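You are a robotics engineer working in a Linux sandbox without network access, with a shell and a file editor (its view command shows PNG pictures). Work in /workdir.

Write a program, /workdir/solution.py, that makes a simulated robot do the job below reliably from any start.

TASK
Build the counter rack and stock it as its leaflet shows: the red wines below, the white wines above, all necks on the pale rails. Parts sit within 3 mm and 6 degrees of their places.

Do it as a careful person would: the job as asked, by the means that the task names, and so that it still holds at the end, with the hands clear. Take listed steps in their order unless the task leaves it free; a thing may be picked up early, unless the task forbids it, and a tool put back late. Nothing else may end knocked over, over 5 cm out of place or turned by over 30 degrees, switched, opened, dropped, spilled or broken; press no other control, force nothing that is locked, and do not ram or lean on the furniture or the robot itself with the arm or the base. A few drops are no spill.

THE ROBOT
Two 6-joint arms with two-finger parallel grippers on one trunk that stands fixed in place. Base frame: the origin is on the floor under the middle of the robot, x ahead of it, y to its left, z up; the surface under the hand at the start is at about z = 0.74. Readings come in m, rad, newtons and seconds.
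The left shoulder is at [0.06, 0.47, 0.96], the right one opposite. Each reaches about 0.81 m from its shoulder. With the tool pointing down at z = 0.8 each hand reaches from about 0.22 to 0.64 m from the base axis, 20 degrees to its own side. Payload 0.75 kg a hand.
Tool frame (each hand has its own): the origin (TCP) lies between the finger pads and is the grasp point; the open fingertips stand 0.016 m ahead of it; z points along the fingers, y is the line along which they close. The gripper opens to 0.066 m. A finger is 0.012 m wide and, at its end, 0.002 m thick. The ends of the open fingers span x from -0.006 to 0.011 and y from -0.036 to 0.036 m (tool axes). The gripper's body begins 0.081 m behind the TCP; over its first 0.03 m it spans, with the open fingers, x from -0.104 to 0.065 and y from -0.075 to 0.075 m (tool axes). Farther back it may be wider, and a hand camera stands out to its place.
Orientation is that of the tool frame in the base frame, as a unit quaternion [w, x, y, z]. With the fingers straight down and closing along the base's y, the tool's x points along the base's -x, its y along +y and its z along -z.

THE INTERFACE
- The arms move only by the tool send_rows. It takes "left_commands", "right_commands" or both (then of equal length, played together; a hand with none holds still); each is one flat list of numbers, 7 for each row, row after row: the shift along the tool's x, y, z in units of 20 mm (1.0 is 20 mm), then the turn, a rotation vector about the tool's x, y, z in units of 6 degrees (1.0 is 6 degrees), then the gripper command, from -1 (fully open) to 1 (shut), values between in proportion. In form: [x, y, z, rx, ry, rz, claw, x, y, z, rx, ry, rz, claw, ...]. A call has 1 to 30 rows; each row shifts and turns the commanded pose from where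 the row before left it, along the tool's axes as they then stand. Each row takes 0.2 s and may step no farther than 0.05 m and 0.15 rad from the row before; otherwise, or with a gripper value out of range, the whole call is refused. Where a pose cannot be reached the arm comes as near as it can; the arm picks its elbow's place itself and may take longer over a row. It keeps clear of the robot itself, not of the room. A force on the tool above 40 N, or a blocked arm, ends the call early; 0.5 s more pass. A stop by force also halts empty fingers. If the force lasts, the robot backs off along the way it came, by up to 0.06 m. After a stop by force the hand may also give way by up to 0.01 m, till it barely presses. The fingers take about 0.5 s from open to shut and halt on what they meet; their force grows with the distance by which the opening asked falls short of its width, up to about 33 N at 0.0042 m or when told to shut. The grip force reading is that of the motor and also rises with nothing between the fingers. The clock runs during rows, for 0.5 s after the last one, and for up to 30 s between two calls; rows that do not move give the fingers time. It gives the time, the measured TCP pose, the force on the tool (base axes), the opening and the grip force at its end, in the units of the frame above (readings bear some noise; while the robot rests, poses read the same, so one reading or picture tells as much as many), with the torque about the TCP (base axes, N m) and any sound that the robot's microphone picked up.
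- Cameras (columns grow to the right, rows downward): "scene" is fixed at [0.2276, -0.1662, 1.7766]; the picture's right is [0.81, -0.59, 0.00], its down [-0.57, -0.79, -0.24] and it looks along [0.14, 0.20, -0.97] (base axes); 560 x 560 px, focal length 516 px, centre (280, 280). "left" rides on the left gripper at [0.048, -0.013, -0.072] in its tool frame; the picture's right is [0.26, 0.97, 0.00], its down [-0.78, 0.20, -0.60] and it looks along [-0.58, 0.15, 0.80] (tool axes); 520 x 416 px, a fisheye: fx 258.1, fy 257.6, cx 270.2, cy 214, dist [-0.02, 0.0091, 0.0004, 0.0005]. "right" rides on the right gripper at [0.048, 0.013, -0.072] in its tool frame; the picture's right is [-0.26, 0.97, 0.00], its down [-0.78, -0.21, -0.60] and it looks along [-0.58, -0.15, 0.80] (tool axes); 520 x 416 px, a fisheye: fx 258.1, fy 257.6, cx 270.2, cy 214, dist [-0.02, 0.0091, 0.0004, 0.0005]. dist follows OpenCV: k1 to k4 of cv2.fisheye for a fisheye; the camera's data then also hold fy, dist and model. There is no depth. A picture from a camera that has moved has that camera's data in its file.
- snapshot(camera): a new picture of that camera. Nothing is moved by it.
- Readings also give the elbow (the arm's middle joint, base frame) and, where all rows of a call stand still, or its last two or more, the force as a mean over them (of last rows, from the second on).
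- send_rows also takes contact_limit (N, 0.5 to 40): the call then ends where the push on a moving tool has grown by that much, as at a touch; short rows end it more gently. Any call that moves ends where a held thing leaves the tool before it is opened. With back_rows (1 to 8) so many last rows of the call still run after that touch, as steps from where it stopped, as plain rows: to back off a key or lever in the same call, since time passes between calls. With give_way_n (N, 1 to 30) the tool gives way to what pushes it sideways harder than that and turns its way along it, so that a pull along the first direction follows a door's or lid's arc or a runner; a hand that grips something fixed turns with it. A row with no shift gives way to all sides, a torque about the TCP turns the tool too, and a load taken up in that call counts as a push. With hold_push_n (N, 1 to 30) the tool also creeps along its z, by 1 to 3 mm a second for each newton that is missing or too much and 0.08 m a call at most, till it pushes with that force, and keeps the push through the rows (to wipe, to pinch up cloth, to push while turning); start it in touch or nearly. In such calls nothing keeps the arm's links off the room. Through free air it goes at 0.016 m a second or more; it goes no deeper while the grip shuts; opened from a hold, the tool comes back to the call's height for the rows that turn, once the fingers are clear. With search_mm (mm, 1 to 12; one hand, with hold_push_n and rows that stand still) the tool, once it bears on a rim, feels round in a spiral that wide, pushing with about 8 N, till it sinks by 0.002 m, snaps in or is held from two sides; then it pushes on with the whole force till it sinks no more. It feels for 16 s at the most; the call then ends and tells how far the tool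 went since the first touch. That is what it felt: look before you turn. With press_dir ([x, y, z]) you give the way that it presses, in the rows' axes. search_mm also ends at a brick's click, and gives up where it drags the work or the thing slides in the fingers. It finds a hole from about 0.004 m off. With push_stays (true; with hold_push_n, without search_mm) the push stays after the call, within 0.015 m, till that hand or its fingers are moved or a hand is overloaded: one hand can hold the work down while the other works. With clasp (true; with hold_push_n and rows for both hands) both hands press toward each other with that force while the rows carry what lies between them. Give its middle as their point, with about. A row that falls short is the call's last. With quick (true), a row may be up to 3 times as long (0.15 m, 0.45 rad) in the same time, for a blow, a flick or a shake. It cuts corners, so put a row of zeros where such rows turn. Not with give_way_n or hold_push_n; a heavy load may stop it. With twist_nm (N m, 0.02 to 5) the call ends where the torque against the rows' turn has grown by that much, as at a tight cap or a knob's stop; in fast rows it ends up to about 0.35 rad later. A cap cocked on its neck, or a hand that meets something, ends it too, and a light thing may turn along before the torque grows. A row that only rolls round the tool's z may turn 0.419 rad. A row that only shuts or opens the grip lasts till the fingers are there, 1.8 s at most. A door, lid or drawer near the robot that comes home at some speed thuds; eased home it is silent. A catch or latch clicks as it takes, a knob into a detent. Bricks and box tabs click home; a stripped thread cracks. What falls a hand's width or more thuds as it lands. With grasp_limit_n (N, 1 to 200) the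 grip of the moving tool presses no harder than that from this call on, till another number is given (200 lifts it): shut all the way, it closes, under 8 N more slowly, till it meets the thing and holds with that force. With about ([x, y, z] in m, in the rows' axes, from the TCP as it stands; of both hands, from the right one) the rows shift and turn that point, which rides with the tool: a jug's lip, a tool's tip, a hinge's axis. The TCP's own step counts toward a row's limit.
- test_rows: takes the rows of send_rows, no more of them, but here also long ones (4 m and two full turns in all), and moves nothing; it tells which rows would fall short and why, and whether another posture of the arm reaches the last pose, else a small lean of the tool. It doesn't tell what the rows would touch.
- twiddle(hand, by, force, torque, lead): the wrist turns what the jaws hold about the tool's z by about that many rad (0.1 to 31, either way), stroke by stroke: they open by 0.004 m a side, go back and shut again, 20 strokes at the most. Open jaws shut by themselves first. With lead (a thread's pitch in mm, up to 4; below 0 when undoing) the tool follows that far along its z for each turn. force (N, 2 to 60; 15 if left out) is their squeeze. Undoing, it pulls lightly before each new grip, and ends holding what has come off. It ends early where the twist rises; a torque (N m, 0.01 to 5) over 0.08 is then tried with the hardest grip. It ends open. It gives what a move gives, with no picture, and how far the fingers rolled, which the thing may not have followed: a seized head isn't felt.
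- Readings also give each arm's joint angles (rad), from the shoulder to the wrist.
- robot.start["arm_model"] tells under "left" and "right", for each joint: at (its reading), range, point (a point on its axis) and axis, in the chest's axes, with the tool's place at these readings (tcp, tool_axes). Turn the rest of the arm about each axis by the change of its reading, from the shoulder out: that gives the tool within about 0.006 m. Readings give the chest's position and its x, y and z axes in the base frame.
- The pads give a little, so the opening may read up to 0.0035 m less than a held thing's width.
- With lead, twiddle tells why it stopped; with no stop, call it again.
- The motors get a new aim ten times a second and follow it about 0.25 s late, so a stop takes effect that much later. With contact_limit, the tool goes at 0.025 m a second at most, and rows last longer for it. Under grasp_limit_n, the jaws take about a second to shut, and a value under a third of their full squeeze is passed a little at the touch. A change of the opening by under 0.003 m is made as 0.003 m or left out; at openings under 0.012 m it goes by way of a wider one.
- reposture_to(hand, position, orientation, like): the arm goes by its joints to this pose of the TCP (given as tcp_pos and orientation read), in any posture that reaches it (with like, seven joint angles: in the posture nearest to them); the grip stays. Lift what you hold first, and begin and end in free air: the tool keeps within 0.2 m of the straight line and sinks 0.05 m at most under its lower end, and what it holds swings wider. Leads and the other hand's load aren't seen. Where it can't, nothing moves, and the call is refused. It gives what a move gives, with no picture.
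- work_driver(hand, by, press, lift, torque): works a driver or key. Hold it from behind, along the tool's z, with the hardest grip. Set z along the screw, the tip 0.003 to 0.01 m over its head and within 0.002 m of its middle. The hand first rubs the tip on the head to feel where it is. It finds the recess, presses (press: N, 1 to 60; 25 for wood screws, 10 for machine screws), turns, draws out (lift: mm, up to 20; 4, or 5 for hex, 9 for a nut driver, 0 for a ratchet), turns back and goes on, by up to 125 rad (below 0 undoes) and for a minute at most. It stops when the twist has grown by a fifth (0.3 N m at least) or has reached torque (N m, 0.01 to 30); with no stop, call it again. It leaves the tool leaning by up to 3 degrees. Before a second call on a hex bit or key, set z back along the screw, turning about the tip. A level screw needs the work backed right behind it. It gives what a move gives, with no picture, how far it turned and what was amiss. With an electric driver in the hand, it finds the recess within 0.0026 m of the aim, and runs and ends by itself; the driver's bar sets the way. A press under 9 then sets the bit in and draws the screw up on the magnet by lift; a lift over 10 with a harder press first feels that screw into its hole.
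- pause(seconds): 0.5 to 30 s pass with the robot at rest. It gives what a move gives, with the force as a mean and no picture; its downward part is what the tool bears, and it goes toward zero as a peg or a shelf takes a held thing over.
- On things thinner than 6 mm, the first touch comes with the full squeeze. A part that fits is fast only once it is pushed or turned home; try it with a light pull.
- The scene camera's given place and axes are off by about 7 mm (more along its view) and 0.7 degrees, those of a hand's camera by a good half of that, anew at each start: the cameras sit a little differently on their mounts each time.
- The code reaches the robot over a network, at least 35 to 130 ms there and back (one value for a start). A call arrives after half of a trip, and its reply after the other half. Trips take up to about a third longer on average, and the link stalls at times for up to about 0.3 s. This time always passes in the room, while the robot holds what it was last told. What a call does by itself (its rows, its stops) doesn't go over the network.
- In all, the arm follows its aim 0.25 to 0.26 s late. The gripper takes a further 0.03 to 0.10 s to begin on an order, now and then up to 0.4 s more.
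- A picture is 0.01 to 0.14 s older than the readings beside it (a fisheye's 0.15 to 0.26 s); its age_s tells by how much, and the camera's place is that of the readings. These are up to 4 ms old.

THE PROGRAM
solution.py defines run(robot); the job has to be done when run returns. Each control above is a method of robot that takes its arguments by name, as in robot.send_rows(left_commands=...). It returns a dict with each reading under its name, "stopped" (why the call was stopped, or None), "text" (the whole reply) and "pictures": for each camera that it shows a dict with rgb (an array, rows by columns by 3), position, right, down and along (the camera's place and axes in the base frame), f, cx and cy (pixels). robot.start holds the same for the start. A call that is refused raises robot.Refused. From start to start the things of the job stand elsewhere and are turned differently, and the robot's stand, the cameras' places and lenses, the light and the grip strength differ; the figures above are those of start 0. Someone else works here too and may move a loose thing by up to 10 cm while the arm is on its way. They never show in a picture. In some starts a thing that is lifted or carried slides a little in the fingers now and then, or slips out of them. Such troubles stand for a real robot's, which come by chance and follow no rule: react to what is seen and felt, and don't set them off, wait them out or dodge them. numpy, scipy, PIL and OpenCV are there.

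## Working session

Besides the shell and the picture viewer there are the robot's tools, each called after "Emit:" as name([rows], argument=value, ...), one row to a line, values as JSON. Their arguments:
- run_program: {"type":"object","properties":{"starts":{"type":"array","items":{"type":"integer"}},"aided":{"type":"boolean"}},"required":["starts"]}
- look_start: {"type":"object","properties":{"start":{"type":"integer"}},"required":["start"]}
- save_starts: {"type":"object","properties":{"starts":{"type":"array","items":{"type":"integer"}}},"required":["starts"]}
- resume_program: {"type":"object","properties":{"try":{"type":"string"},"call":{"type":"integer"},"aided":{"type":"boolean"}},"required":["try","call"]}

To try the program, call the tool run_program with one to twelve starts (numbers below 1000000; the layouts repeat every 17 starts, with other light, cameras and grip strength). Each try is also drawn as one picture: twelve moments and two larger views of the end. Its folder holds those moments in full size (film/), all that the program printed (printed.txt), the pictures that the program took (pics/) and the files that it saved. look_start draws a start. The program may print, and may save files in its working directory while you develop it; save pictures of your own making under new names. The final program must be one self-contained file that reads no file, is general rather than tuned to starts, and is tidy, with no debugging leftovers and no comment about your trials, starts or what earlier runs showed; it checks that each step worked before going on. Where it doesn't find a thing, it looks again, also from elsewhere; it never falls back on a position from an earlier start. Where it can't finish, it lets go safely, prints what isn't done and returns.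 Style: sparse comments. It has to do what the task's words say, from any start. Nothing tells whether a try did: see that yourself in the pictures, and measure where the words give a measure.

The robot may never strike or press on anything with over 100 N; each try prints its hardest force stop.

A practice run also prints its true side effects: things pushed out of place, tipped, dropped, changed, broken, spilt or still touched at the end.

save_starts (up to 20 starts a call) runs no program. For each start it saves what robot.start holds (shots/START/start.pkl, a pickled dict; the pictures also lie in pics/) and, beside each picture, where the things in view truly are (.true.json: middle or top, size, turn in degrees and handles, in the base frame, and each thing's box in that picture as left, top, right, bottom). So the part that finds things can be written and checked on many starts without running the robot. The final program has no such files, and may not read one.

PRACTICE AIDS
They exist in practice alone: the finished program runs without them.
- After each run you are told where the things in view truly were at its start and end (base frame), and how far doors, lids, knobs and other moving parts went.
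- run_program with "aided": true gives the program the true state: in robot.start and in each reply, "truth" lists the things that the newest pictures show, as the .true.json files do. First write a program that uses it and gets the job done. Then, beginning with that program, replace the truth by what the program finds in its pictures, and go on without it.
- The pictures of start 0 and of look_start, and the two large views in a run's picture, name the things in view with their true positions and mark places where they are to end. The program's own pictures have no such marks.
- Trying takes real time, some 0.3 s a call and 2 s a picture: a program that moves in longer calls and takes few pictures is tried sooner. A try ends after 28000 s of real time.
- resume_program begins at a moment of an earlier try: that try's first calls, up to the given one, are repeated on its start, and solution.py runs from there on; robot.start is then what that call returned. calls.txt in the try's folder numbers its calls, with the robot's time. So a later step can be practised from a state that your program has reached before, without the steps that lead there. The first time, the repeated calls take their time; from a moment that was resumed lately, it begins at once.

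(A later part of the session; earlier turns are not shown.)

View /workdir/v/m0.png

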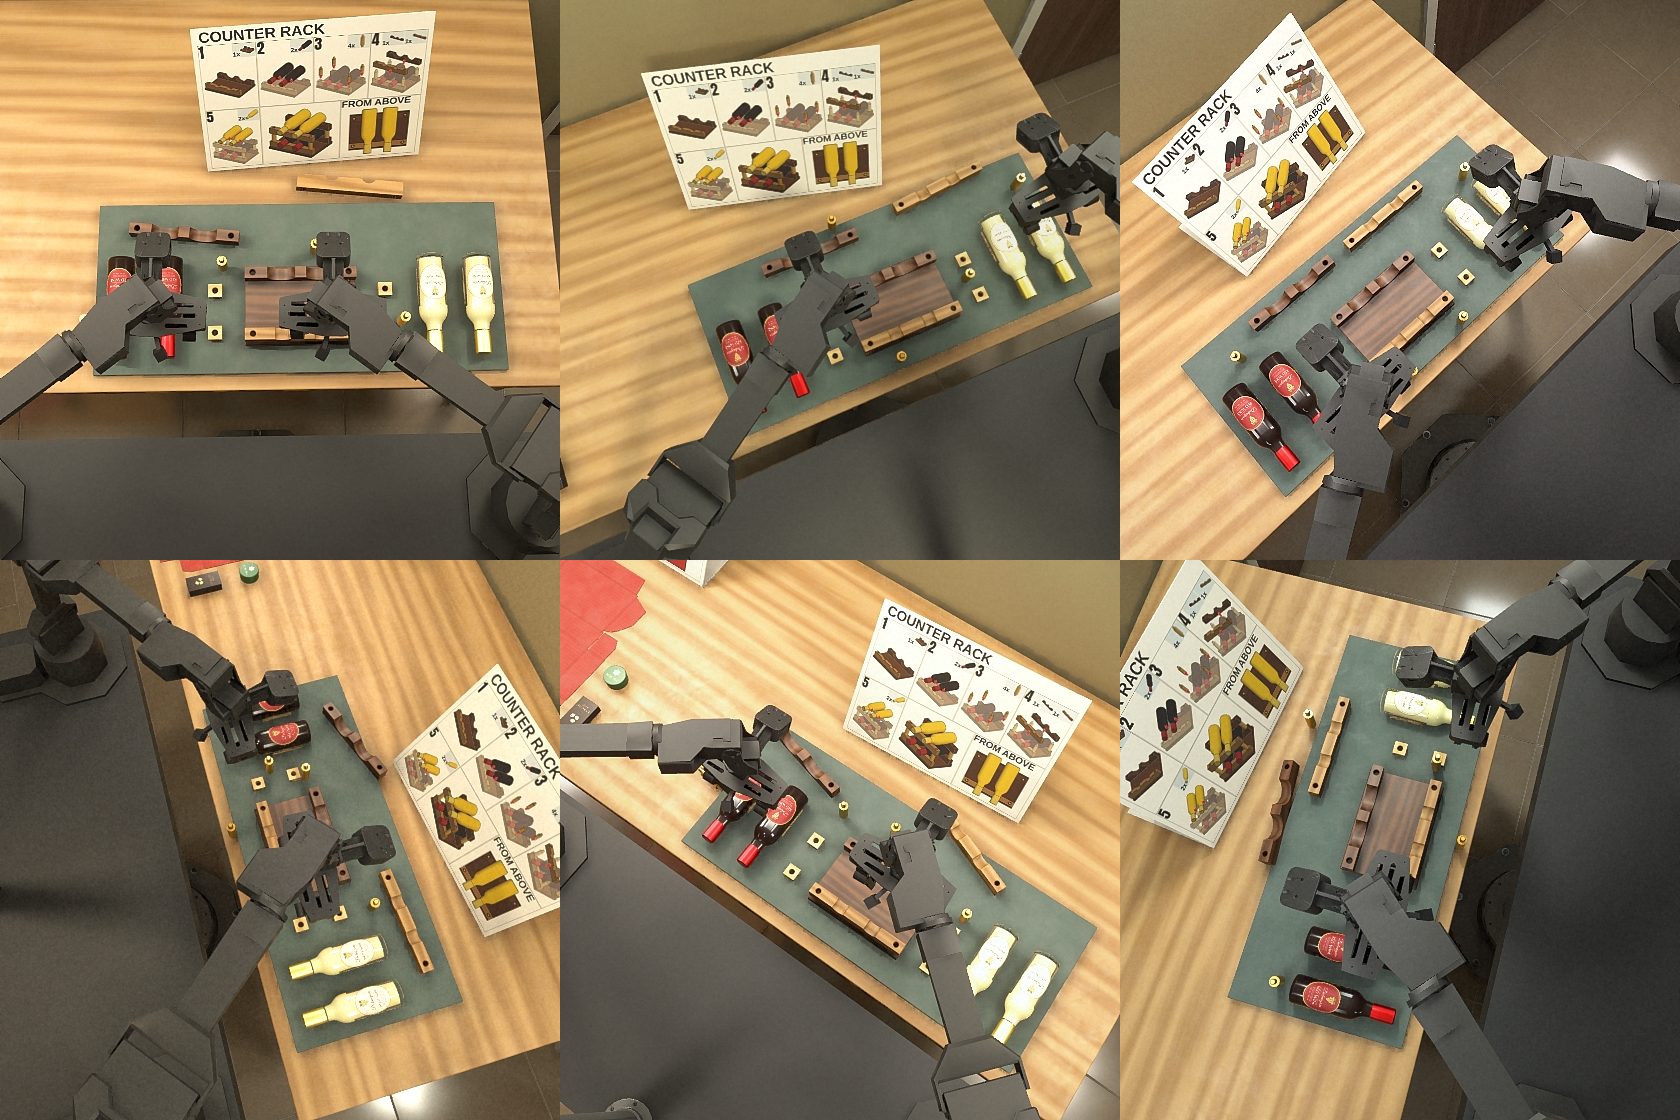

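View /workdir/v/m1.png

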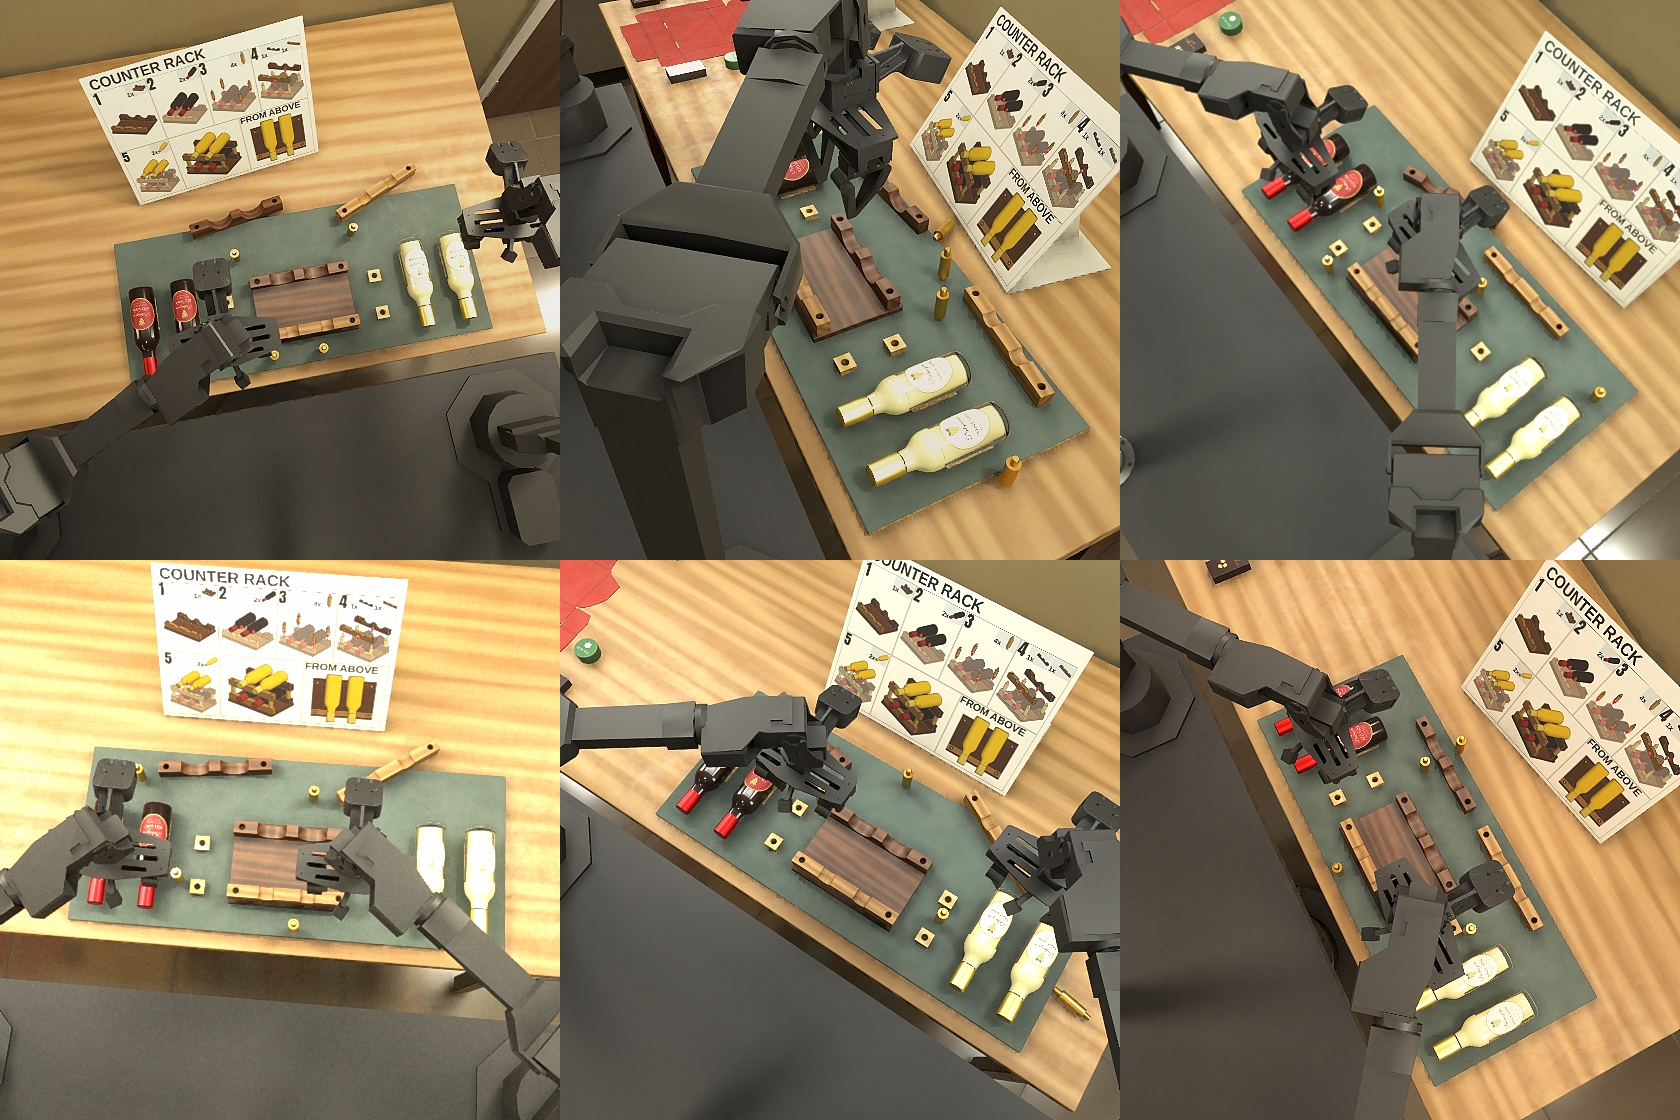

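View /workdir/v/m2.png

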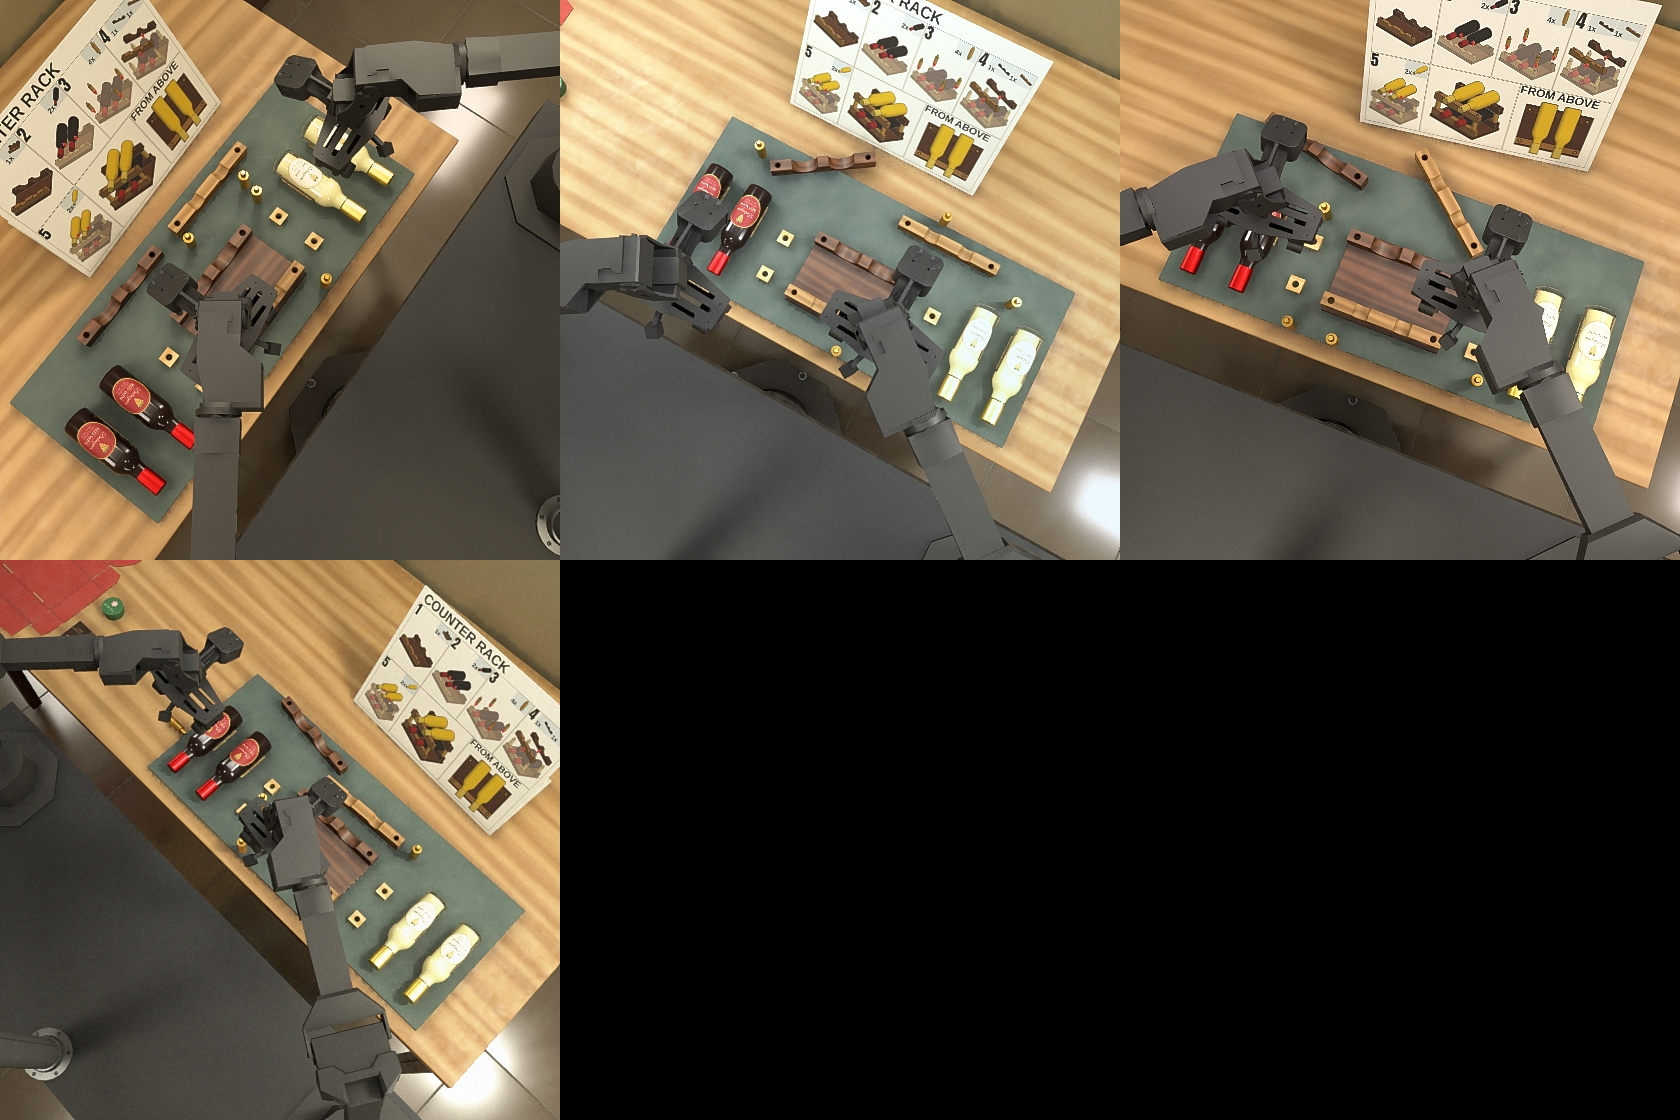

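```bash
cd /workdir; python3 -c "
import json,pickle,numpy as np
for s in range(17):
    seen={}
    for c in ['scene','left','right']:
        for t in json.load(open(f'shots/{s}/pics/000_{c}.true.json'))['things']:
            seen[(t['name'],tuple(t['centre']))]=t
    T=list(seen.values())
    b=[t for t in T if 'base' in t['name']][0]
    d=pickle.load(open(f'shots/{s}/start.pkl','rb'))
    print(s,'base',b['centre'][:2],b['yaw'],'cam',d['scene']['position'].round(2),d['scene']['f'],'L',np.round(d['left_tcp_pos'],2),'R',np.round(d['right_tcp_pos'],2),'chest',d['chest position'][2])
    print('    posts',' '.join('(%.3f %.3f %.3f%s)'%(*t['centre'],' T%d Y%d'%(t['tilt'],t['yaw']) if t['tilt'] else '') for t in T if 'post' in t['name']))
    print('    rails',' '.join('%s(%.3f %.3f %.3f Y%d T%d)'%(t['name'][:4],*t['centre'],t['yaw'],t['tilt']) for t in T if 'rail' in t['name']), [ (t['name'],t['centre'],t['yaw']) for t in T if not any(k in t['name'] for k in ['post','rail','bottle','board'])])
"
```

```text
Traceback (most recent call last):
  File "<string>", line 11, in <module>
    print(s,'base',b['centre'][:2],b['yaw'],'cam',d['scene']['position'].round(2),d['scene']['f'],'L',np.round(d['left_tcp_pos'],2),'R',np.round(d['right_tcp_pos'],2),'chest',d['chest position'][2])
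                                                  ~^^^^^^^^^
KeyError: 'scene'
```

```bash
cd /workdir; python3 -c "
import cv2
a=cv2.imread('shots/1/pics/000_scene.png')[0:200,180:450]
cv2.imwrite('v/a.png',cv2.resize(a,None,fx=5,fy=5,interpolation=cv2.INTER_CUBIC))
"
```

```text
(no output)
```

View /workdir/v/a.png

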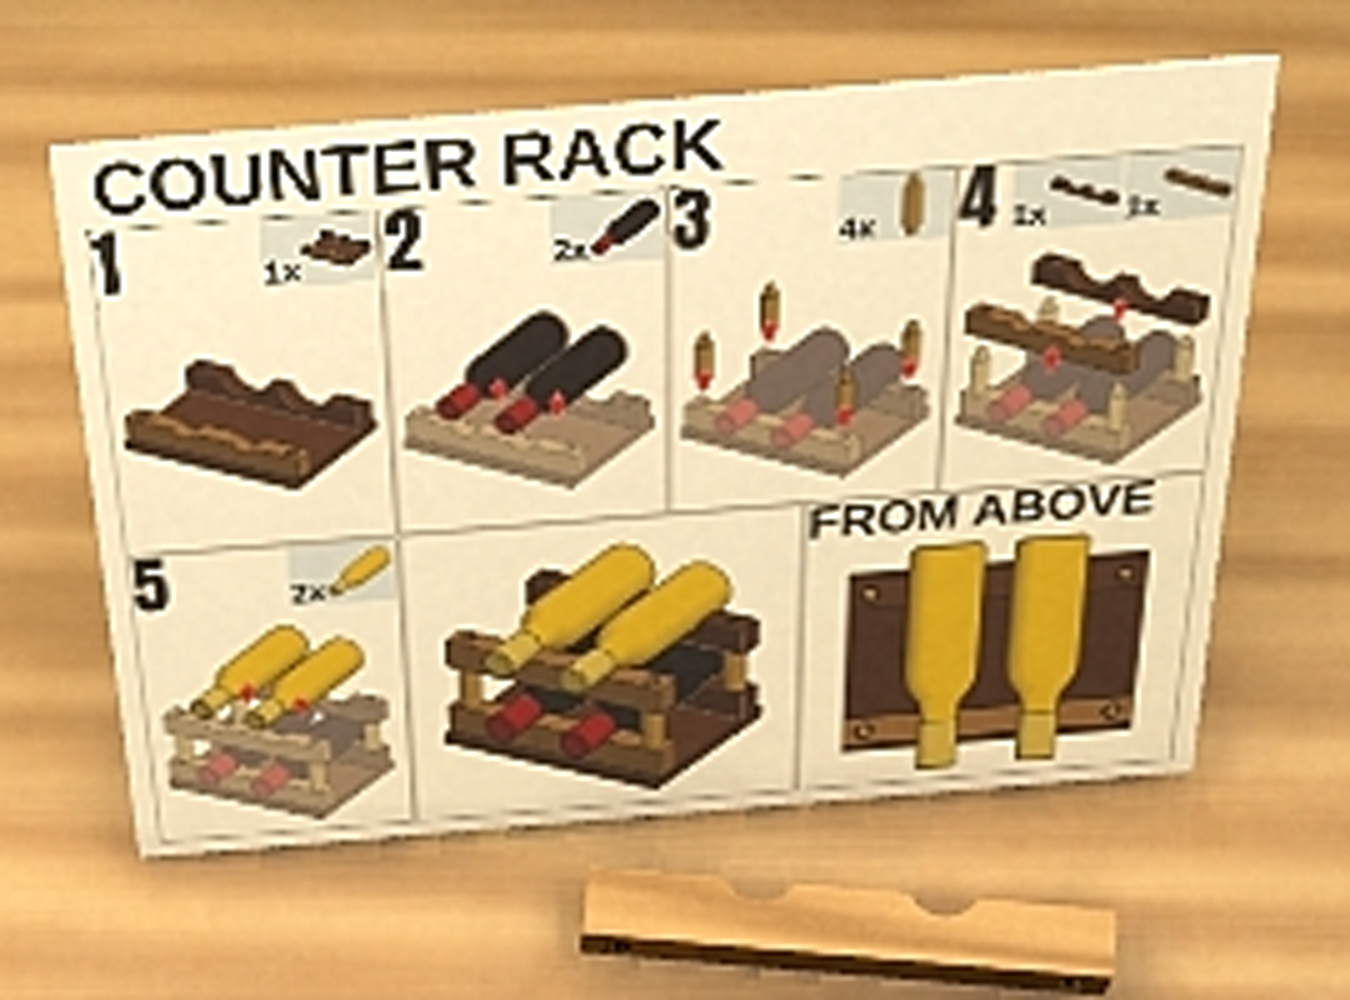

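```bash
cd /workdir; python3 -c "
import json,pickle,numpy as np
for s in range(17):
    seen={}
    for c in ['scene','left','right']:
        for t in json.load(open(f'shots/{s}/pics/000_{c}.true.json'))['things']:
            seen[(t['name'],tuple(t['centre']))]=t
    T=list(seen.values())
    b=[t for t in T if 'base' in t['name']][0]
    d=pickle.load(open(f'shots/{s}/start.pkl','rb'))
    P=d['pictures']
    print(s,'base',b['centre'][:2],b['yaw'],'cam',P['scene']['position'].round(2),P['scene']['f'],P['left']['f'],'L',np.round(d['left_tcp_pos'],2),'R',np.round(d['right_tcp_pos'],2),'chest',d['chest position'][2])
    print('    posts',' '.join('(%.3f %.3f %.3f%s)'%(*t['centre'],' T%d Y%d'%(t['tilt'],t['yaw']) if t['tilt'] else '') for t in T if 'post' in t['name']))
    print('    rails',' '.join('%s(%.3f %.3f %.3f Y%d T%d)'%(t['name'][:4],*t['centre'],t['yaw'],t['tilt']) for t in T if 'rail' in t['name']), [ (t['name'],t['centre'],t['yaw']) for t in T if not any(k in t['name'] for k in ['post','rail','bottle','board'])])
"
```

```text
0 base [0.369, 0.0] -90.0 cam [ 0.23 -0.17  1.78] 515.5 258.1 L [0.38 0.17 1.  ] R [ 0.33 -0.12  1.  ] chest 0.96
    posts (0.272 0.117 0.785) (0.485 -0.369 0.785) (0.582 0.113 0.775) (0.529 -0.013 0.785)
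    rails pale(0.565 -0.146 0.764 Y-108 T0) dark(0.534 0.125 0.764 Y-90 T0) []
1 base [0.419, -0.1] -90.0 cam [ 0.13 -0.03  2.15] 755.5 258.1 L [0.33 0.12 1.02] R [ 0.33 -0.13  1.02] chest 0.9598
    posts (0.494 0.045 0.785) (0.525 -0.128 0.785) (0.391 0.293 0.775) (0.386 -0.287 0.785)
    rails pale(0.658 -0.201 0.751 Y-96 T90) dark(0.560 0.118 0.764 Y-96 T0) []
2 base [0.369, -0.15] -90.0 cam [0.21 0.04 1.81] 526.9 258.1 L [0.35 0.   0.97] R [ 0.37 -0.37  1.02] chest 0.9599
    posts (0.265 -0.104 0.785) (0.360 -0.295 0.785) (0.569 -0.088 0.785) (0.501 -0.481 0.785)
    rails pale(0.562 -0.327 0.764 Y95 T0) dark(0.534 -0.025 0.764 Y-90 T0) [('counter rack leaflet', [0.77, -0.05, 0.873], -105.0)]
3 base [0.469, -0.1] -90.0 cam [0.29 0.04 1.77] 515.3 258.1 L [0.35 0.05 1.  ] R [ 0.36 -0.27  1.06] chest 0.9602
    posts (0.598 0.184 0.785) (0.586 -0.413 0.785) (0.361 -0.187 0.785) (0.351 -0.044 0.785)
    rails pale(0.634 -0.225 0.764 Y-90 T0) dark(0.634 0.025 0.764 Y-90 T0) []
4 base [0.419, -0.05] -90.0 cam [ 0.3  -0.36  1.75] 504.9 258.1 L [0.34 0.1  0.99] R [ 0.38 -0.18  1.01] chest 0.96
    posts (0.287 0.014 0.775) (0.471 0.095 0.785) (0.401 0.132 0.785) (0.514 -0.217 0.785)
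    rails pale(0.568 -0.260 0.764 Y93 T0) dark(0.601 0.149 0.764 Y108 T0) []
5 base [0.369, -0.1] -90.0 cam [ 0.03 -0.26  2.09] 705.6 258.1 L [0.32 0.14 1.01] R [ 0.32 -0.16  1.06] chest 0.9602
    posts (0.386 0.321 0.749 T90 Y173) (0.499 -0.061 0.785) (0.476 0.047 0.785) (0.433 -0.265 0.785)
    rails pale(0.560 -0.198 0.764 Y-112 T0) dark(0.532 0.188 0.764 Y75 T0) []
6 base [0.419, 0.0] -90.0 cam [0.33 0.23 1.74] 525.4 258.1 L [0.37 0.19 1.02] R [ 0.32 -0.14  1.  ] chest 0.9601
    posts (0.537 0.329 0.785) (0.286 -0.002 0.775) (0.370 -0.140 0.785) (0.637 -0.166 0.775)
    rails pale(0.584 -0.125 0.764 Y-90 T0) dark(0.640 0.028 0.760 Y95 T18) []
7 base [0.369, -0.15] -90.0 cam [ 0.23 -0.08  1.81] 503.4 258.1 L [ 0.29 -0.    1.04] R [ 0.38 -0.46  1.  ] chest 0.96
    posts (0.270 -0.070 0.785) (0.500 -0.279 0.785) (0.266 -0.169 0.785) (0.490 -0.026 0.785)
    rails pale(0.582 -0.354 0.763 Y-65 T10) dark(0.581 -0.042 0.762 Y100 T18) []
8 base [0.369, 0.0] -90.0 cam [ 0.1  -0.62  1.5 ] 618.9 258.1 L [0.39 0.14 0.97] R [ 0.31 -0.17  1.08] chest 0.9602
    posts (0.598 0.026 0.752 T97 Y-62) (0.428 -0.399 0.775) (0.533 -0.074 0.785) (0.485 -0.142 0.785)
    rails pale(0.543 -0.228 0.764 Y86 T0) dark(0.550 0.139 0.764 Y95 T0) [('counter rack leaflet', [0.738, 0.058, 0.873], -98.0)]
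9 base [0.369, -0.05] -90.0 cam [ 0.05 -0.44  2.04] 750.2 258.1 L [0.27 0.1  1.07] R [ 0.33 -0.13  1.06] chest 0.96
    posts (0.438 0.137 0.785) (0.470 -0.122 0.785) (0.279 0.082 0.785) (0.498 -0.396 0.785)
    rails pale(0.534 -0.175 0.764 Y-90 T0) dark(0.555 0.062 0.764 Y-70 T0) []
10 base [0.419, -0.05] -90.0 cam [ 0.1  -0.08  2.09] 769.3 258.1 L [0.31 0.17 1.1 ] R [ 0.32 -0.14  1.06] chest 0.9602
    posts (0.380 0.143 0.785) (0.548 -0.083 0.785) (0.564 0.234 0.785) (0.308 -0.065 0.785)
    rails pale(0.609 -0.216 0.764 Y-55 T0) dark(0.593 0.101 0.764 Y-84 T0) []
11 base [0.369, 0.0] -90.0 cam [ 0.09 -0.15  1.76] 580.2 258.1 L [0.34 0.09 1.  ] R [ 0.38 -0.25  1.02] chest 0.9599
    posts (0.359 -0.165 0.785) (0.549 0.017 0.785) (0.431 0.131 0.785) (0.361 -0.421 0.749 T90 Y-10)
    rails pale(0.543 -0.183 0.764 Y-120 T0) dark(0.546 0.228 0.764 Y73 T0) [('counter rack leaflet', [0.739, 0.059, 0.873], -91.0)]
12 base [0.369, 0.0] -90.0 cam [ 0.28 -0.19  1.76] 556.8 258.1 L [0.32 0.15 1.  ] R [ 0.32 -0.15  1.05] chest 0.9601
    posts (0.493 0.134 0.785) (0.421 -0.176 0.785) (0.573 0.140 0.785) (0.260 0.026 0.785)
    rails pale(0.534 -0.125 0.764 Y-90 T0) dark(0.534 0.125 0.764 Y-90 T0) []
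13 base [0.419, 0.0] -90.0 cam [0.23 0.12 1.77] 584.9 258.1 L [0.34 0.08 0.97] R [ 0.38 -0.24  1.  ] chest 0.96
    posts (0.542 -0.022 0.785) (0.535 -0.171 0.785) (0.307 -0.105 0.785) (0.499 -0.162 0.785)
    rails pale(0.584 -0.125 0.764 Y-90 T0) dark(0.584 0.125 0.764 Y-90 T0) [('counter rack leaflet', [0.766, -0.071, 0.873], -87.0)]
14 base [0.419, -0.05] -90.0 cam [ 0.26 -0.11  1.8 ] 553.8 258.1 L [0.26 0.12 1.08] R [ 0.33 -0.13  1.05] chest 0.9598
    posts (0.577 0.234 0.785) (0.622 -0.146 0.785) (0.303 -0.082 0.785) (0.537 -0.329 0.785)
    rails pale(0.584 -0.175 0.764 Y-90 T0) dark(0.617 0.118 0.764 Y124 T0) []
15 base [0.419, -0.05] -90.0 cam [ 0.24 -0.12  1.78] 611.7 258.1 L [0.4  0.12 0.97] R [ 0.38 -0.16  0.99] chest 0.96
    posts (0.499 0.105 0.785) (0.324 -0.225 0.785) (0.303 0.088 0.785) (0.302 0.012 0.785)
    rails pale(0.595 -0.082 0.764 Y48 T0) dark(0.602 0.167 0.764 Y-104 T0) []
16 base [0.419, -0.05] -90.0 cam [ 0.05 -0.31  2.08] 684.8 258.1 L [0.36 0.21 1.05] R [ 0.28 -0.08  1.05] chest 0.96
    posts (0.308 0.052 0.785) (0.404 0.091 0.785) (0.406 0.371 0.749 T90 Y-180) (0.544 -0.201 0.785)
    rails pale(0.540 -0.064 0.764 Y-88 T0) dark(0.596 0.131 0.764 Y82 T0) []
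```

```bash
cd /workdir; cat > solution.py <<'EOF'
import numpy as np, pickle, os, sys, time
from scipy.spatial.transform import Rotation as Rot

def pose(r, h):
    w,x,y,z = r[h+'_orientation']
    return np.array(r[h+'_tcp_pos']), Rot.from_quat([x,y,z,w]).as_matrix()

DOWN = np.diag([-1.,1,-1])
def rows(p0,R0,p1,R1,g,step=0.03,turn=0.12):
    rv = Rot.from_matrix(R0.T@R1).as_rotvec()
    n = int(max(1,np.ceil(np.linalg.norm(p1-p0)/step),np.ceil(np.linalg.norm(rv)/turn)))
    out=[];R=R0
    for i in range(n):
        out += list(R.T@(p1-p0)/n/0.02)+list(rv/n/np.radians(6))+[g]
        R = R@Rot.from_rotvec(rv/n).as_matrix()
    return [float(v) for v in out]

def run(robot):
    print(os.getcwd(), os.listdir('.'), os.path.exists('/workdir/shots'), sys.version, os.cpu_count())
    print([a for a in dir(robot) if not a.startswith('_')])
    r = robot.start
    h='right'
    p,R = pose(r,h)
    def show(tag,r):
        q,Q = pose(r,h)
        print(tag,'t',r['t'],'err',np.round((q-p)*1000,1),'rot',np.round(np.degrees(Rot.from_matrix(Q@R.T).as_rotvec()),2),'F',r[h+'_force'],r['stopped'],list(r.get('pictures',{})))
    for i in range(3):
        t=time.time()
        r = robot.send_rows(right_commands=[0,0,0,0,0,0,-1]*2); show('zero',r); print(time.time()-t)
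    print(r['text']); print(r.keys())
    for tgt in ([0.33,-0.02,0.9],[0.33,-0.02,0.86],[0.331,-0.02,0.86],[0.332,-0.02,0.86],[0.333,-0.02,0.86],[0.335,-0.02,0.86],[0.34,-0.02,0.86],[0.335,-0.02,0.86],[0.33,-0.02,0.86],[0.33,-0.018,0.86],[0.33,-0.016,0.86],[0.33,-0.014,0.86],[0.33,-0.01,0.86],[0.33,-0.015,0.86],[0.33,-0.02,0.86],[0.33,-0.02,0.865],[0.33,-0.02,0.87],[0.33,-0.02,0.88]):
        tgt=np.array(tgt)
        r = robot.send_rows(right_commands=rows(p,R,tgt,DOWN,-1)); p,R=tgt,DOWN; show(str(tgt),r)
    r=robot.pause(seconds=1); show('pause',r)
    t=time.time()
    r=robot.snapshot(camera='right'); print(time.time()-t, r.keys(), r['text'])
    r=robot.test_rows(right_commands=rows(p,R,np.array([0.7,0.2,0.8]),DOWN,-1,step=0.1)); print(r)
EOF
```

```text
(no output)
```

Emit:
run_program(starts=[0], aided=true)

```text
start 0: the program ran to its end; ended at 19 s after 24 calls; force stops 0; side effects: none; picture: runs/002_start0/film.png
truly, at the start (base frame, m): brass rack post middle [0.272, 0.117, 0.785], turned -86.0 degrees; brass rack post middle [0.485, -0.369, 0.785], turned 18.0 degrees; brass rack post middle [0.582, 0.113, 0.775], turned 65.0 degrees; brass rack post middle [0.529, -0.013, 0.785], turned 148.0 degrees; pale neck rail middle [0.565, -0.146, 0.764], turned -108.0 degrees; dark body rail middle [0.534, 0.125, 0.764], turned -90.0 degrees; sealed red quarter bottle middle [0.365, 0.245, 0.775], turned 90.0 degrees; sealed red quarter bottle middle [0.365, 0.333, 0.775], turned 90.0 degrees; sealed white quarter bottle middle [0.365, -0.245, 0.775], turned 90.0 degrees; sealed white quarter bottle middle [0.365, -0.333, 0.775], turned 90.0 degrees; bottle rack base middle [0.369, 0.0, 0.77], turned -90.0 degrees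; counter rack work board middle [0.409, 0.0, 0.751], turned -90.0 degrees
truly, at the end (base frame, m): brass rack post middle [0.272, 0.117, 0.785], turned -86.0 degrees; brass rack post middle [0.485, -0.369, 0.785], turned 18.0 degrees; brass rack post middle [0.582, 0.113, 0.775], turned 65.0 degrees; brass rack post middle [0.529, -0.013, 0.785], turned 148.0 degrees; pale neck rail middle [0.565, -0.146, 0.764], turned -108.0 degrees; dark body rail middle [0.534, 0.125, 0.764], turned -90.0 degrees; sealed red quarter bottle middle [0.365, 0.245, 0.775], turned 90.0 degrees; sealed red quarter bottle middle [0.365, 0.333, 0.775], turned 90.0 degrees; sealed white quarter bottle middle [0.365, -0.245, 0.775], turned 90.0 degrees; sealed white quarter bottle middle [0.365, -0.333, 0.775], turned 90.0 degrees; bottle rack base middle [0.369, 0.0, 0.77], turned -90.0 degrees; counter rack work board middle [0.409, 0.0, 0.751], turned -90.0 degrees; counter rack leaflet middle [0.745, -0.079, 0.873], turned -92.0 degrees
 -0.11] F [0.2, -0.5, -6.2] None []
0.7122275829315186 dict_keys(['stopped', 'text', 'taken', 'truth', 'pictures']) taken
{'stopped': None, 'text': 'right hand would fall short: row 1, 2, 3, 4, 5 (row 1: joint 2 at its end (1 is at the shoulder); short by 0.009 m and 0.0 rad; no clear posture reaches the last pose from here)', 'right hand would fall short': 'row 1, 2, 3, 4, 5 (row 1: joint 2 at its end (1 is at the shoulder); short by 0.009 m and 0.0 rad; no clear posture reaches the last pose from here)', 'truth': [{'name': 'brass rack post', 'centre': [0.272, 0.117, 0.785], 'size': [0.018, 0.018, 0.071], 'yaw': -86.0, 'tilt': 0, 'foot_top_z': [0.75, 0.821]}, {'name': 'brass rack post', 'centre': [0.485, -0.369, 0.785], 'size': [0.018, 0.018, 0.071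], 'yaw': 18.0, 'tilt': 0, 'foot_top_z': [0.75, 0.821]}, {'name': 'brass rack post', 'centre': [0.582, 0.113, 0.775], 'size': [0.018, 0.018, 0.071], 'yaw': 65.0, 'tilt': 0, 'foot_top_z': [0.74, 0.811]}, {'name': 'brass rack post', 'centre': [0.529, -0.013, 0.785], 'size': [0.018, 0.018, 0.071], 'yaw': 148.0, 'tilt': 0, 'foot_top_z': [0.75, 0.821]}, {'name': 'pale neck rail', 'centre': [0.565, -0.146, 0.764], 'size': [0.208, 0.022, 0.028], 'yaw': -108.0, 'tilt': 0, 'foot_top_z': [0.75, 0.778]}, {'name': 'dark body rail', 'centre': [0.534, 0.125, 0.764], 'size': [0.208, 0.022, 0.028], 'yaw': -90.0, 'tilt': 0, 'foot_top_z': [0.75, 0.778]}, {'name': 'sealed red quarter bottle', 'centre': [0.365, 0.245, 0.775], 'size': [0.051, 0.051, 0.188], 'yaw': 90.0, 'tilt': 90, 'foot_top_z': [0.75, 0.801]}, {'name': 'sealed red quarter bottle', 'centre': [0.365, 0.333, 0.775], 'size': [0.051, 0.051, 0.188], 'yaw': 90.0, 'tilt': 90, 'foot_top_z': [0.75, 0.801]}, {'name': 'sealed white quarter bottle', 'centre': [0.365, -0.245, 0.775], 'size': [0.051, 0.051, 0.188], 'yaw': 90.0, 'tilt': 90, 'foot_top_z': [0.75, 0.801]}, {'name': 'sealed white quarter bottle', 'centre': [0.365, -0.333, 0.775], 'size': [0.051, 0.051, 0.188], 'yaw': 90.0, 'tilt': 90, 'foot_top_z': [0.75, 0.801]}, {'name': 'bottle rack base', 'centre': [0.369, 0.0, 0.77], 'size': [0.208, 0.15, 0.04], 'yaw': -90.0, 'tilt': 0, 'foot_top_z': [0.75, 0.79]}, {'name': 'counter rack work board', 'centre': [0.409, 0.0, 0.751], 'size': [0.77, 0.33, 0.022], 'yaw': -90.0, 'tilt': 0, 'foot_top_z': [0.74, 0.762]}, {'name': 'counter rack leaflet', 'centre': [0.745, -0.079, 0.873], 'size': [0.42, 0.193, 0.265], 'yaw': -92.0, 'tilt': 0, 'foot_top_z': [0.74, 1.005]}], 'pictures': {}}
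```

```bash
cd /workdir; ls -R runs/002_start0 | head -30; cut -c1-700 runs/002_start0/printed.txt | head -70; head -5 runs/002_start0/calls.txt | cut -c1-300
```

```text
runs/002_start0:
calls.txt
film
film.png
pics
printed.txt
solution.py

runs/002_start0/film:
00_0s.png
01_0s.png
02_5s.png
03_5s.png
04_5s.png
05_11s.png
06_11s.png
07_16s.png
08_16s.png
09_16s.png
10_19s.png
11_19s.png

runs/002_start0/pics:
000_left.json
000_left.png
000_right.json
000_right.png
000_scene.json
000_scene.png
026_right.json
/workdir/runs/002_start0 ['.link', 'solution.py', 'printed.txt', 'pics'] True 3.13.15 (main, Aug  5 2026, 12:25:43) [GCC 15.3.0] 2
['Refused', 'start']
zero t 0.9 err [-0.1 -0.1  0. ] rot [0. 0. 0.] F [-1.4, -1.7, -2.2] None []
0.501833438873291
zero t 1.9 err [-0.1 -0.1  0. ] rot [0. 0. 0.] F [-1.4, -1.2, -2.8] None []
0.48917555809020996
zero t 2.9 err [-0.1 -0.1  0. ] rot [0. 0. 0.] F [-0.9, -3.0, -2.5] None []
0.4738447666168213
t: 2.9
left_tcp_pos: [0.3784, 0.1744, 0.9996]
left_orientation: [-0.007, 0.002, 1.0, 0.005]
left_force: [-1.4, 1.9, -1.6]
left_mean force: [-1.33, 1.37, -1.7]
left_ft_torque: [-0.29, -0.14, 0.03]
left_grip_width: 0.066
left_gripper_force: 0.1
left_joint angles: [0.747, 0.279, 0.0, 1.401, 0.003, 1.48, 0.744]
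left_elbow: [0.162, 0.3753, 1.2319]
right_tcp_pos: [0.3312, -0.1191, 1.0039]
right_orientation: [-0.005, 0.0, 1.0, -0.007]
right_force: [-0.9, -3.0, -2.5]
right_mean force: [-1.72, -2.27, -2.07]
right_ft_torque: [0.31, -0.26, 0.01]
right_grip_width: 0.066
right_gripper_force: 0.1
right_joint angles: [0.913, 0.309, 0.0, 1.342, 0.0, 1.508, 0.913]
right_elbow: [0.1509, -0.353, 1.2279]
right joints allow a turn about the tool's z of: [2.094, -3.84]
chest position: [0.0002, 0.0001, 0.96]
chest axes: [[1.0, 0.0, 0.0], [0.0, 1.0, 0.0], [0.0, 0.0, 1.0]]
dict_keys(['stopped', 'text', 't', 'left_tcp_pos', 'left_orientation', 'left_force', 'left_mean force', 'left_ft_torque', 'left_grip_width', 'left_gripper_force', 'left_joint angles', 'left_elbow', 'right_tcp_pos', 'right_orientation', 'right_force', 'right_mean force', 'right_ft_torque', 'right_grip_width', 'right_gripper_force', 'right_joint angles', 'right_elbow', "right joints allow a turn about the tool's z of", 'chest position', 'chest axes', 'truth', 'pictures'])
[ 0.33 -0.02  0.9 ] t 4.4 err [-2.1 -2.1  1.1] rot [-0.46  0.34 -0.11] F [-8.2, -12.6, -0.2] None []
[ 0.33 -0.02  0.86] t 5.3 err [0.7 2.4 6.9] rot [ 0.34 -0.23 -0.11] F [0.9, 3.4, 4.5] None []
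[ 0.331 -0.02   0.86 ] t 6.1 err [-0.4  1.9  5.6] rot [ 0.23 -0.23 -0.11] F [0.2, 1.1, 4.6] None []
[ 0.332 -0.02   0.86 ] t 6.8 err [-1.7  1.9  3.9] rot [ 0.11 -0.11 -0.11] F [-4.2, -8.0, 2.3] None []
[ 0.333 -0.02   0.86 ] t 7.6 err [-2.4  1.5  2.9] rot [ 0.   -0.11 -0.11] F [-7.6, -12.9, -0.5] None []
[ 0.335 -0.02   0.86 ] t 8.3 err [-2.4  0.4  1.9] rot [-0.11  0.   -0.11] F [-9.0, -15.2, 0.1] None []
[ 0.34 -0.02  0.86] t 9.1 err [-3.1  0.3  1.6] rot [-0.11  0.   -0.23] F [-9.2, -13.9, -0.7] None []
[ 0.335 -0.02   0.86 ] t 9.8 err [1.9 0.  1. ] rot [-0.23  0.   -0.23] F [4.1, 7.4, 2.5] None []
[ 0.33 -0.02  0.86] t 10.6 err [ 0.5 -1.8 -6. ] rot [-0.8   0.34 -0.23] F [8.3, 13.7, -0.5] None []
[ 0.33  -0.018  0.86 ] t 11.3 err [-0.6 -3.3 -5.9] rot [-0.8   0.34 -0.34] F [-3.9, -6.8, -4.0] None []
[ 0.33  -0.016  0.86 ] t 12.1 err [-0.2 -2.5 -2.3] rot [-0.46  0.23 -0.34] F [-6.9, -11.4, -2.3] None []
[ 0.33  -0.014  0.86 ] t 12.8 err [ 0.2 -2.2  1.1] rot [-0.23  0.11 -0.34] F [-7.3, -14.1, -1.5] None []
[ 0.33 -0.01  0.86] t 13.6 err [ 0.2 -1.4  2.2] rot [-0.11  0.   -0.34] F [-9.4, -15.8, -0.8] None []
[ 0.33  -0.015  0.86 ] t 14.3 err [-1.4  0.9 -3.2] rot [-0.46  0.23 -0.23] F [6.9, 10.8, 1.0] None []
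[ 0.33 -0.02  0.86] t 15.1 err [ -2.4  -0.1 -11.5] rot [-1.15  0.57 -0.23] F [10.2, 19.6, -1.9] None []
[ 0.33  -0.02   0.865] t 15.8 err [ -2.4  -0.7 -14.3] rot [-1.26  0.69 -0.11] F [4.7, 7.6, -6.2] None []
[ 0.33 -0.02  0.87] t 16.6 err [ -3.6  -2.5 -15.9] rot [-1.6   0.92 -0.23] F [-0.1, 1.2, -6.9] None []
[ 0.33 -0.02  0.88] t 17.3 err [ -3.2  -1.8 -17.2] rot [-1.6   0.92 -0.11] F [-0.5, 1.0, -7.6] None []
pause t 18.9 err [ -3.2  -1.8 -17.2] rot [-1.72  0.92 -0.11] F [0.2, -0.5, -6.2] None []
0.7122275829315186 dict_keys(['stopped', 'text', 'taken', 'truth', 'pictures']) taken
{'stopped': None, 'text': 'right hand would fall short: row 1, 2, 3, 4, 5 (row 1: joint 2 at its end (1 is at the shoulder); short by 0.009 m and 0.0 rad; no clear posture reaches the last pose from here)', 'right hand would fall short': 'row 1, 2, 3, 4, 5 (row 1: joint 2 at its end (1 is at the shoulder); short by 0.009 m and 0.0 rad; no clear posture reaches the last pose from here)', 'truth': [{'name': 'brass rack post', 'centre': [0.272, 0.117, 0.785], 'size': [0.018, 0.018, 0.071], 'yaw': -86.0, 'tilt': 0, 'foot_top_z': [0.75, 0.821]}, {'name': 'brass rack post', 'centre': [0.485, -0.369, 0.785], 'size': [0.018, 0.018, 0.071], 'yaw': 18.0, 'tilt': 0, 'foot_top_z': [0.75, 0.821]}, {'name
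1 0.9 s send_rows
2 1.9 s send_rows
3 2.9 s send_rows
4 4.4 s send_rows
5 5.3 s send_rows
```

```bash
cd /workdir; mkdir -p dev; cat > dev/k0.py <<'EOF'
import pickle,numpy as np
from scipy.spatial.transform import Rotation as Rot
np.set_printoptions(precision=4,suppress=True,linewidth=160)
def fk(m,q,full=False):
    R=np.eye(3);t=np.zeros(3);pts=[];axs=[]
    for a,p,d in zip(np.array(m['axis']),np.array(m['point']),np.array(q)-m['at']):
        pts.append(R@p+t);axs.append(R@a)
        if not a.any(): continue
        Q=Rot.from_rotvec(a/np.linalg.norm(a)*d).as_matrix()
        t=t+R@(p-Q@p);R=R@Q
    return R@np.array(m['tcp'])+t,R@np.array(m['tool_axes']).T,np.array(pts),np.array(axs)
for s in (0,7):
  d=pickle.load(open(f'shots/{s}/start.pkl','rb'))
  for h in ('left','right'):
    m=d['arm_model'][h]
    p,R,pts,axs=fk(m,np.zeros(7))
    print(h,p);print(R); print(np.hstack([pts,axs]))
EOF
python3 dev/k0.py
```

```text
left [0.1196 0.47   0.7998]
[[ 1.      0.001  -0.0007]
 [-0.001   1.      0.0001]
 [ 0.0006 -0.      1.    ]]
[[ 0.06    0.47   -0.048   0.      0.     -1.    ]
 [ 0.06    0.47    0.      0.      1.      0.    ]
 [ 0.06    0.47    0.      0.      0.      0.    ]
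 [ 0.1195  0.47    0.3     0.      1.      0.    ]
 [ 0.1196  0.47    0.5    -0.     -0.0001 -1.    ]
 [ 0.1196  0.47    0.6001  0.0001  1.      0.    ]
 [ 0.1196  0.47    0.7048 -0.0001 -0.0001 -1.    ]]
right [ 0.1194 -0.47    0.7997]
[[ 1.     -0.0008 -0.0008]
 [ 0.0007  1.     -0.    ]
 [ 0.0008  0.      1.    ]]
[[ 0.06   -0.47   -0.0481  0.      0.      1.    ]
 [ 0.06   -0.47    0.     -0.      1.      0.    ]
 [ 0.06   -0.47    0.      0.      0.      0.    ]
 [ 0.1195 -0.47    0.2999 -0.      1.      0.    ]
 [ 0.1195 -0.4699  0.5    -0.     -0.      0.9999]
 [ 0.1195 -0.47    0.6     0.      1.      0.    ]
 [ 0.1195 -0.47    0.7047  0.     -0.      1.    ]]
left [0.1195 0.47   0.7997]
[[ 1.      0.0006 -0.0009]
 [-0.0007  1.      0.    ]
 [ 0.0009  0.      1.    ]]
[[ 0.06    0.47   -0.0481  0.      0.     -1.    ]
 [ 0.06    0.47    0.     -0.0001  1.      0.    ]
 [ 0.06    0.47    0.      0.      0.      0.    ]
 [ 0.1196  0.47    0.3    -0.0001  1.     -0.    ]
 [ 0.1195  0.47    0.5     0.0001  0.0001 -1.    ]
 [ 0.1195  0.47    0.6    -0.0001  1.0001  0.    ]
 [ 0.1195  0.47    0.7047  0.0001 -0.     -1.    ]]
right [ 0.1195 -0.47    0.7998]
[[ 1.     -0.0007 -0.0008]
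 [ 0.0007  1.     -0.    ]
 [ 0.0008  0.      1.    ]]
[[ 0.06   -0.47   -0.048   0.      0.      1.    ]
 [ 0.06   -0.47    0.      0.0001  1.      0.    ]
 [ 0.06   -0.47    0.      0.      0.      0.    ]
 [ 0.1195 -0.47    0.3     0.0001  1.     -0.    ]
 [ 0.1195 -0.47    0.4999 -0.0001  0.      1.    ]
 [ 0.1195 -0.47    0.6    -0.      1.      0.    ]
 [ 0.1195 -0.47    0.7047 -0.0001 -0.      1.    ]]
```

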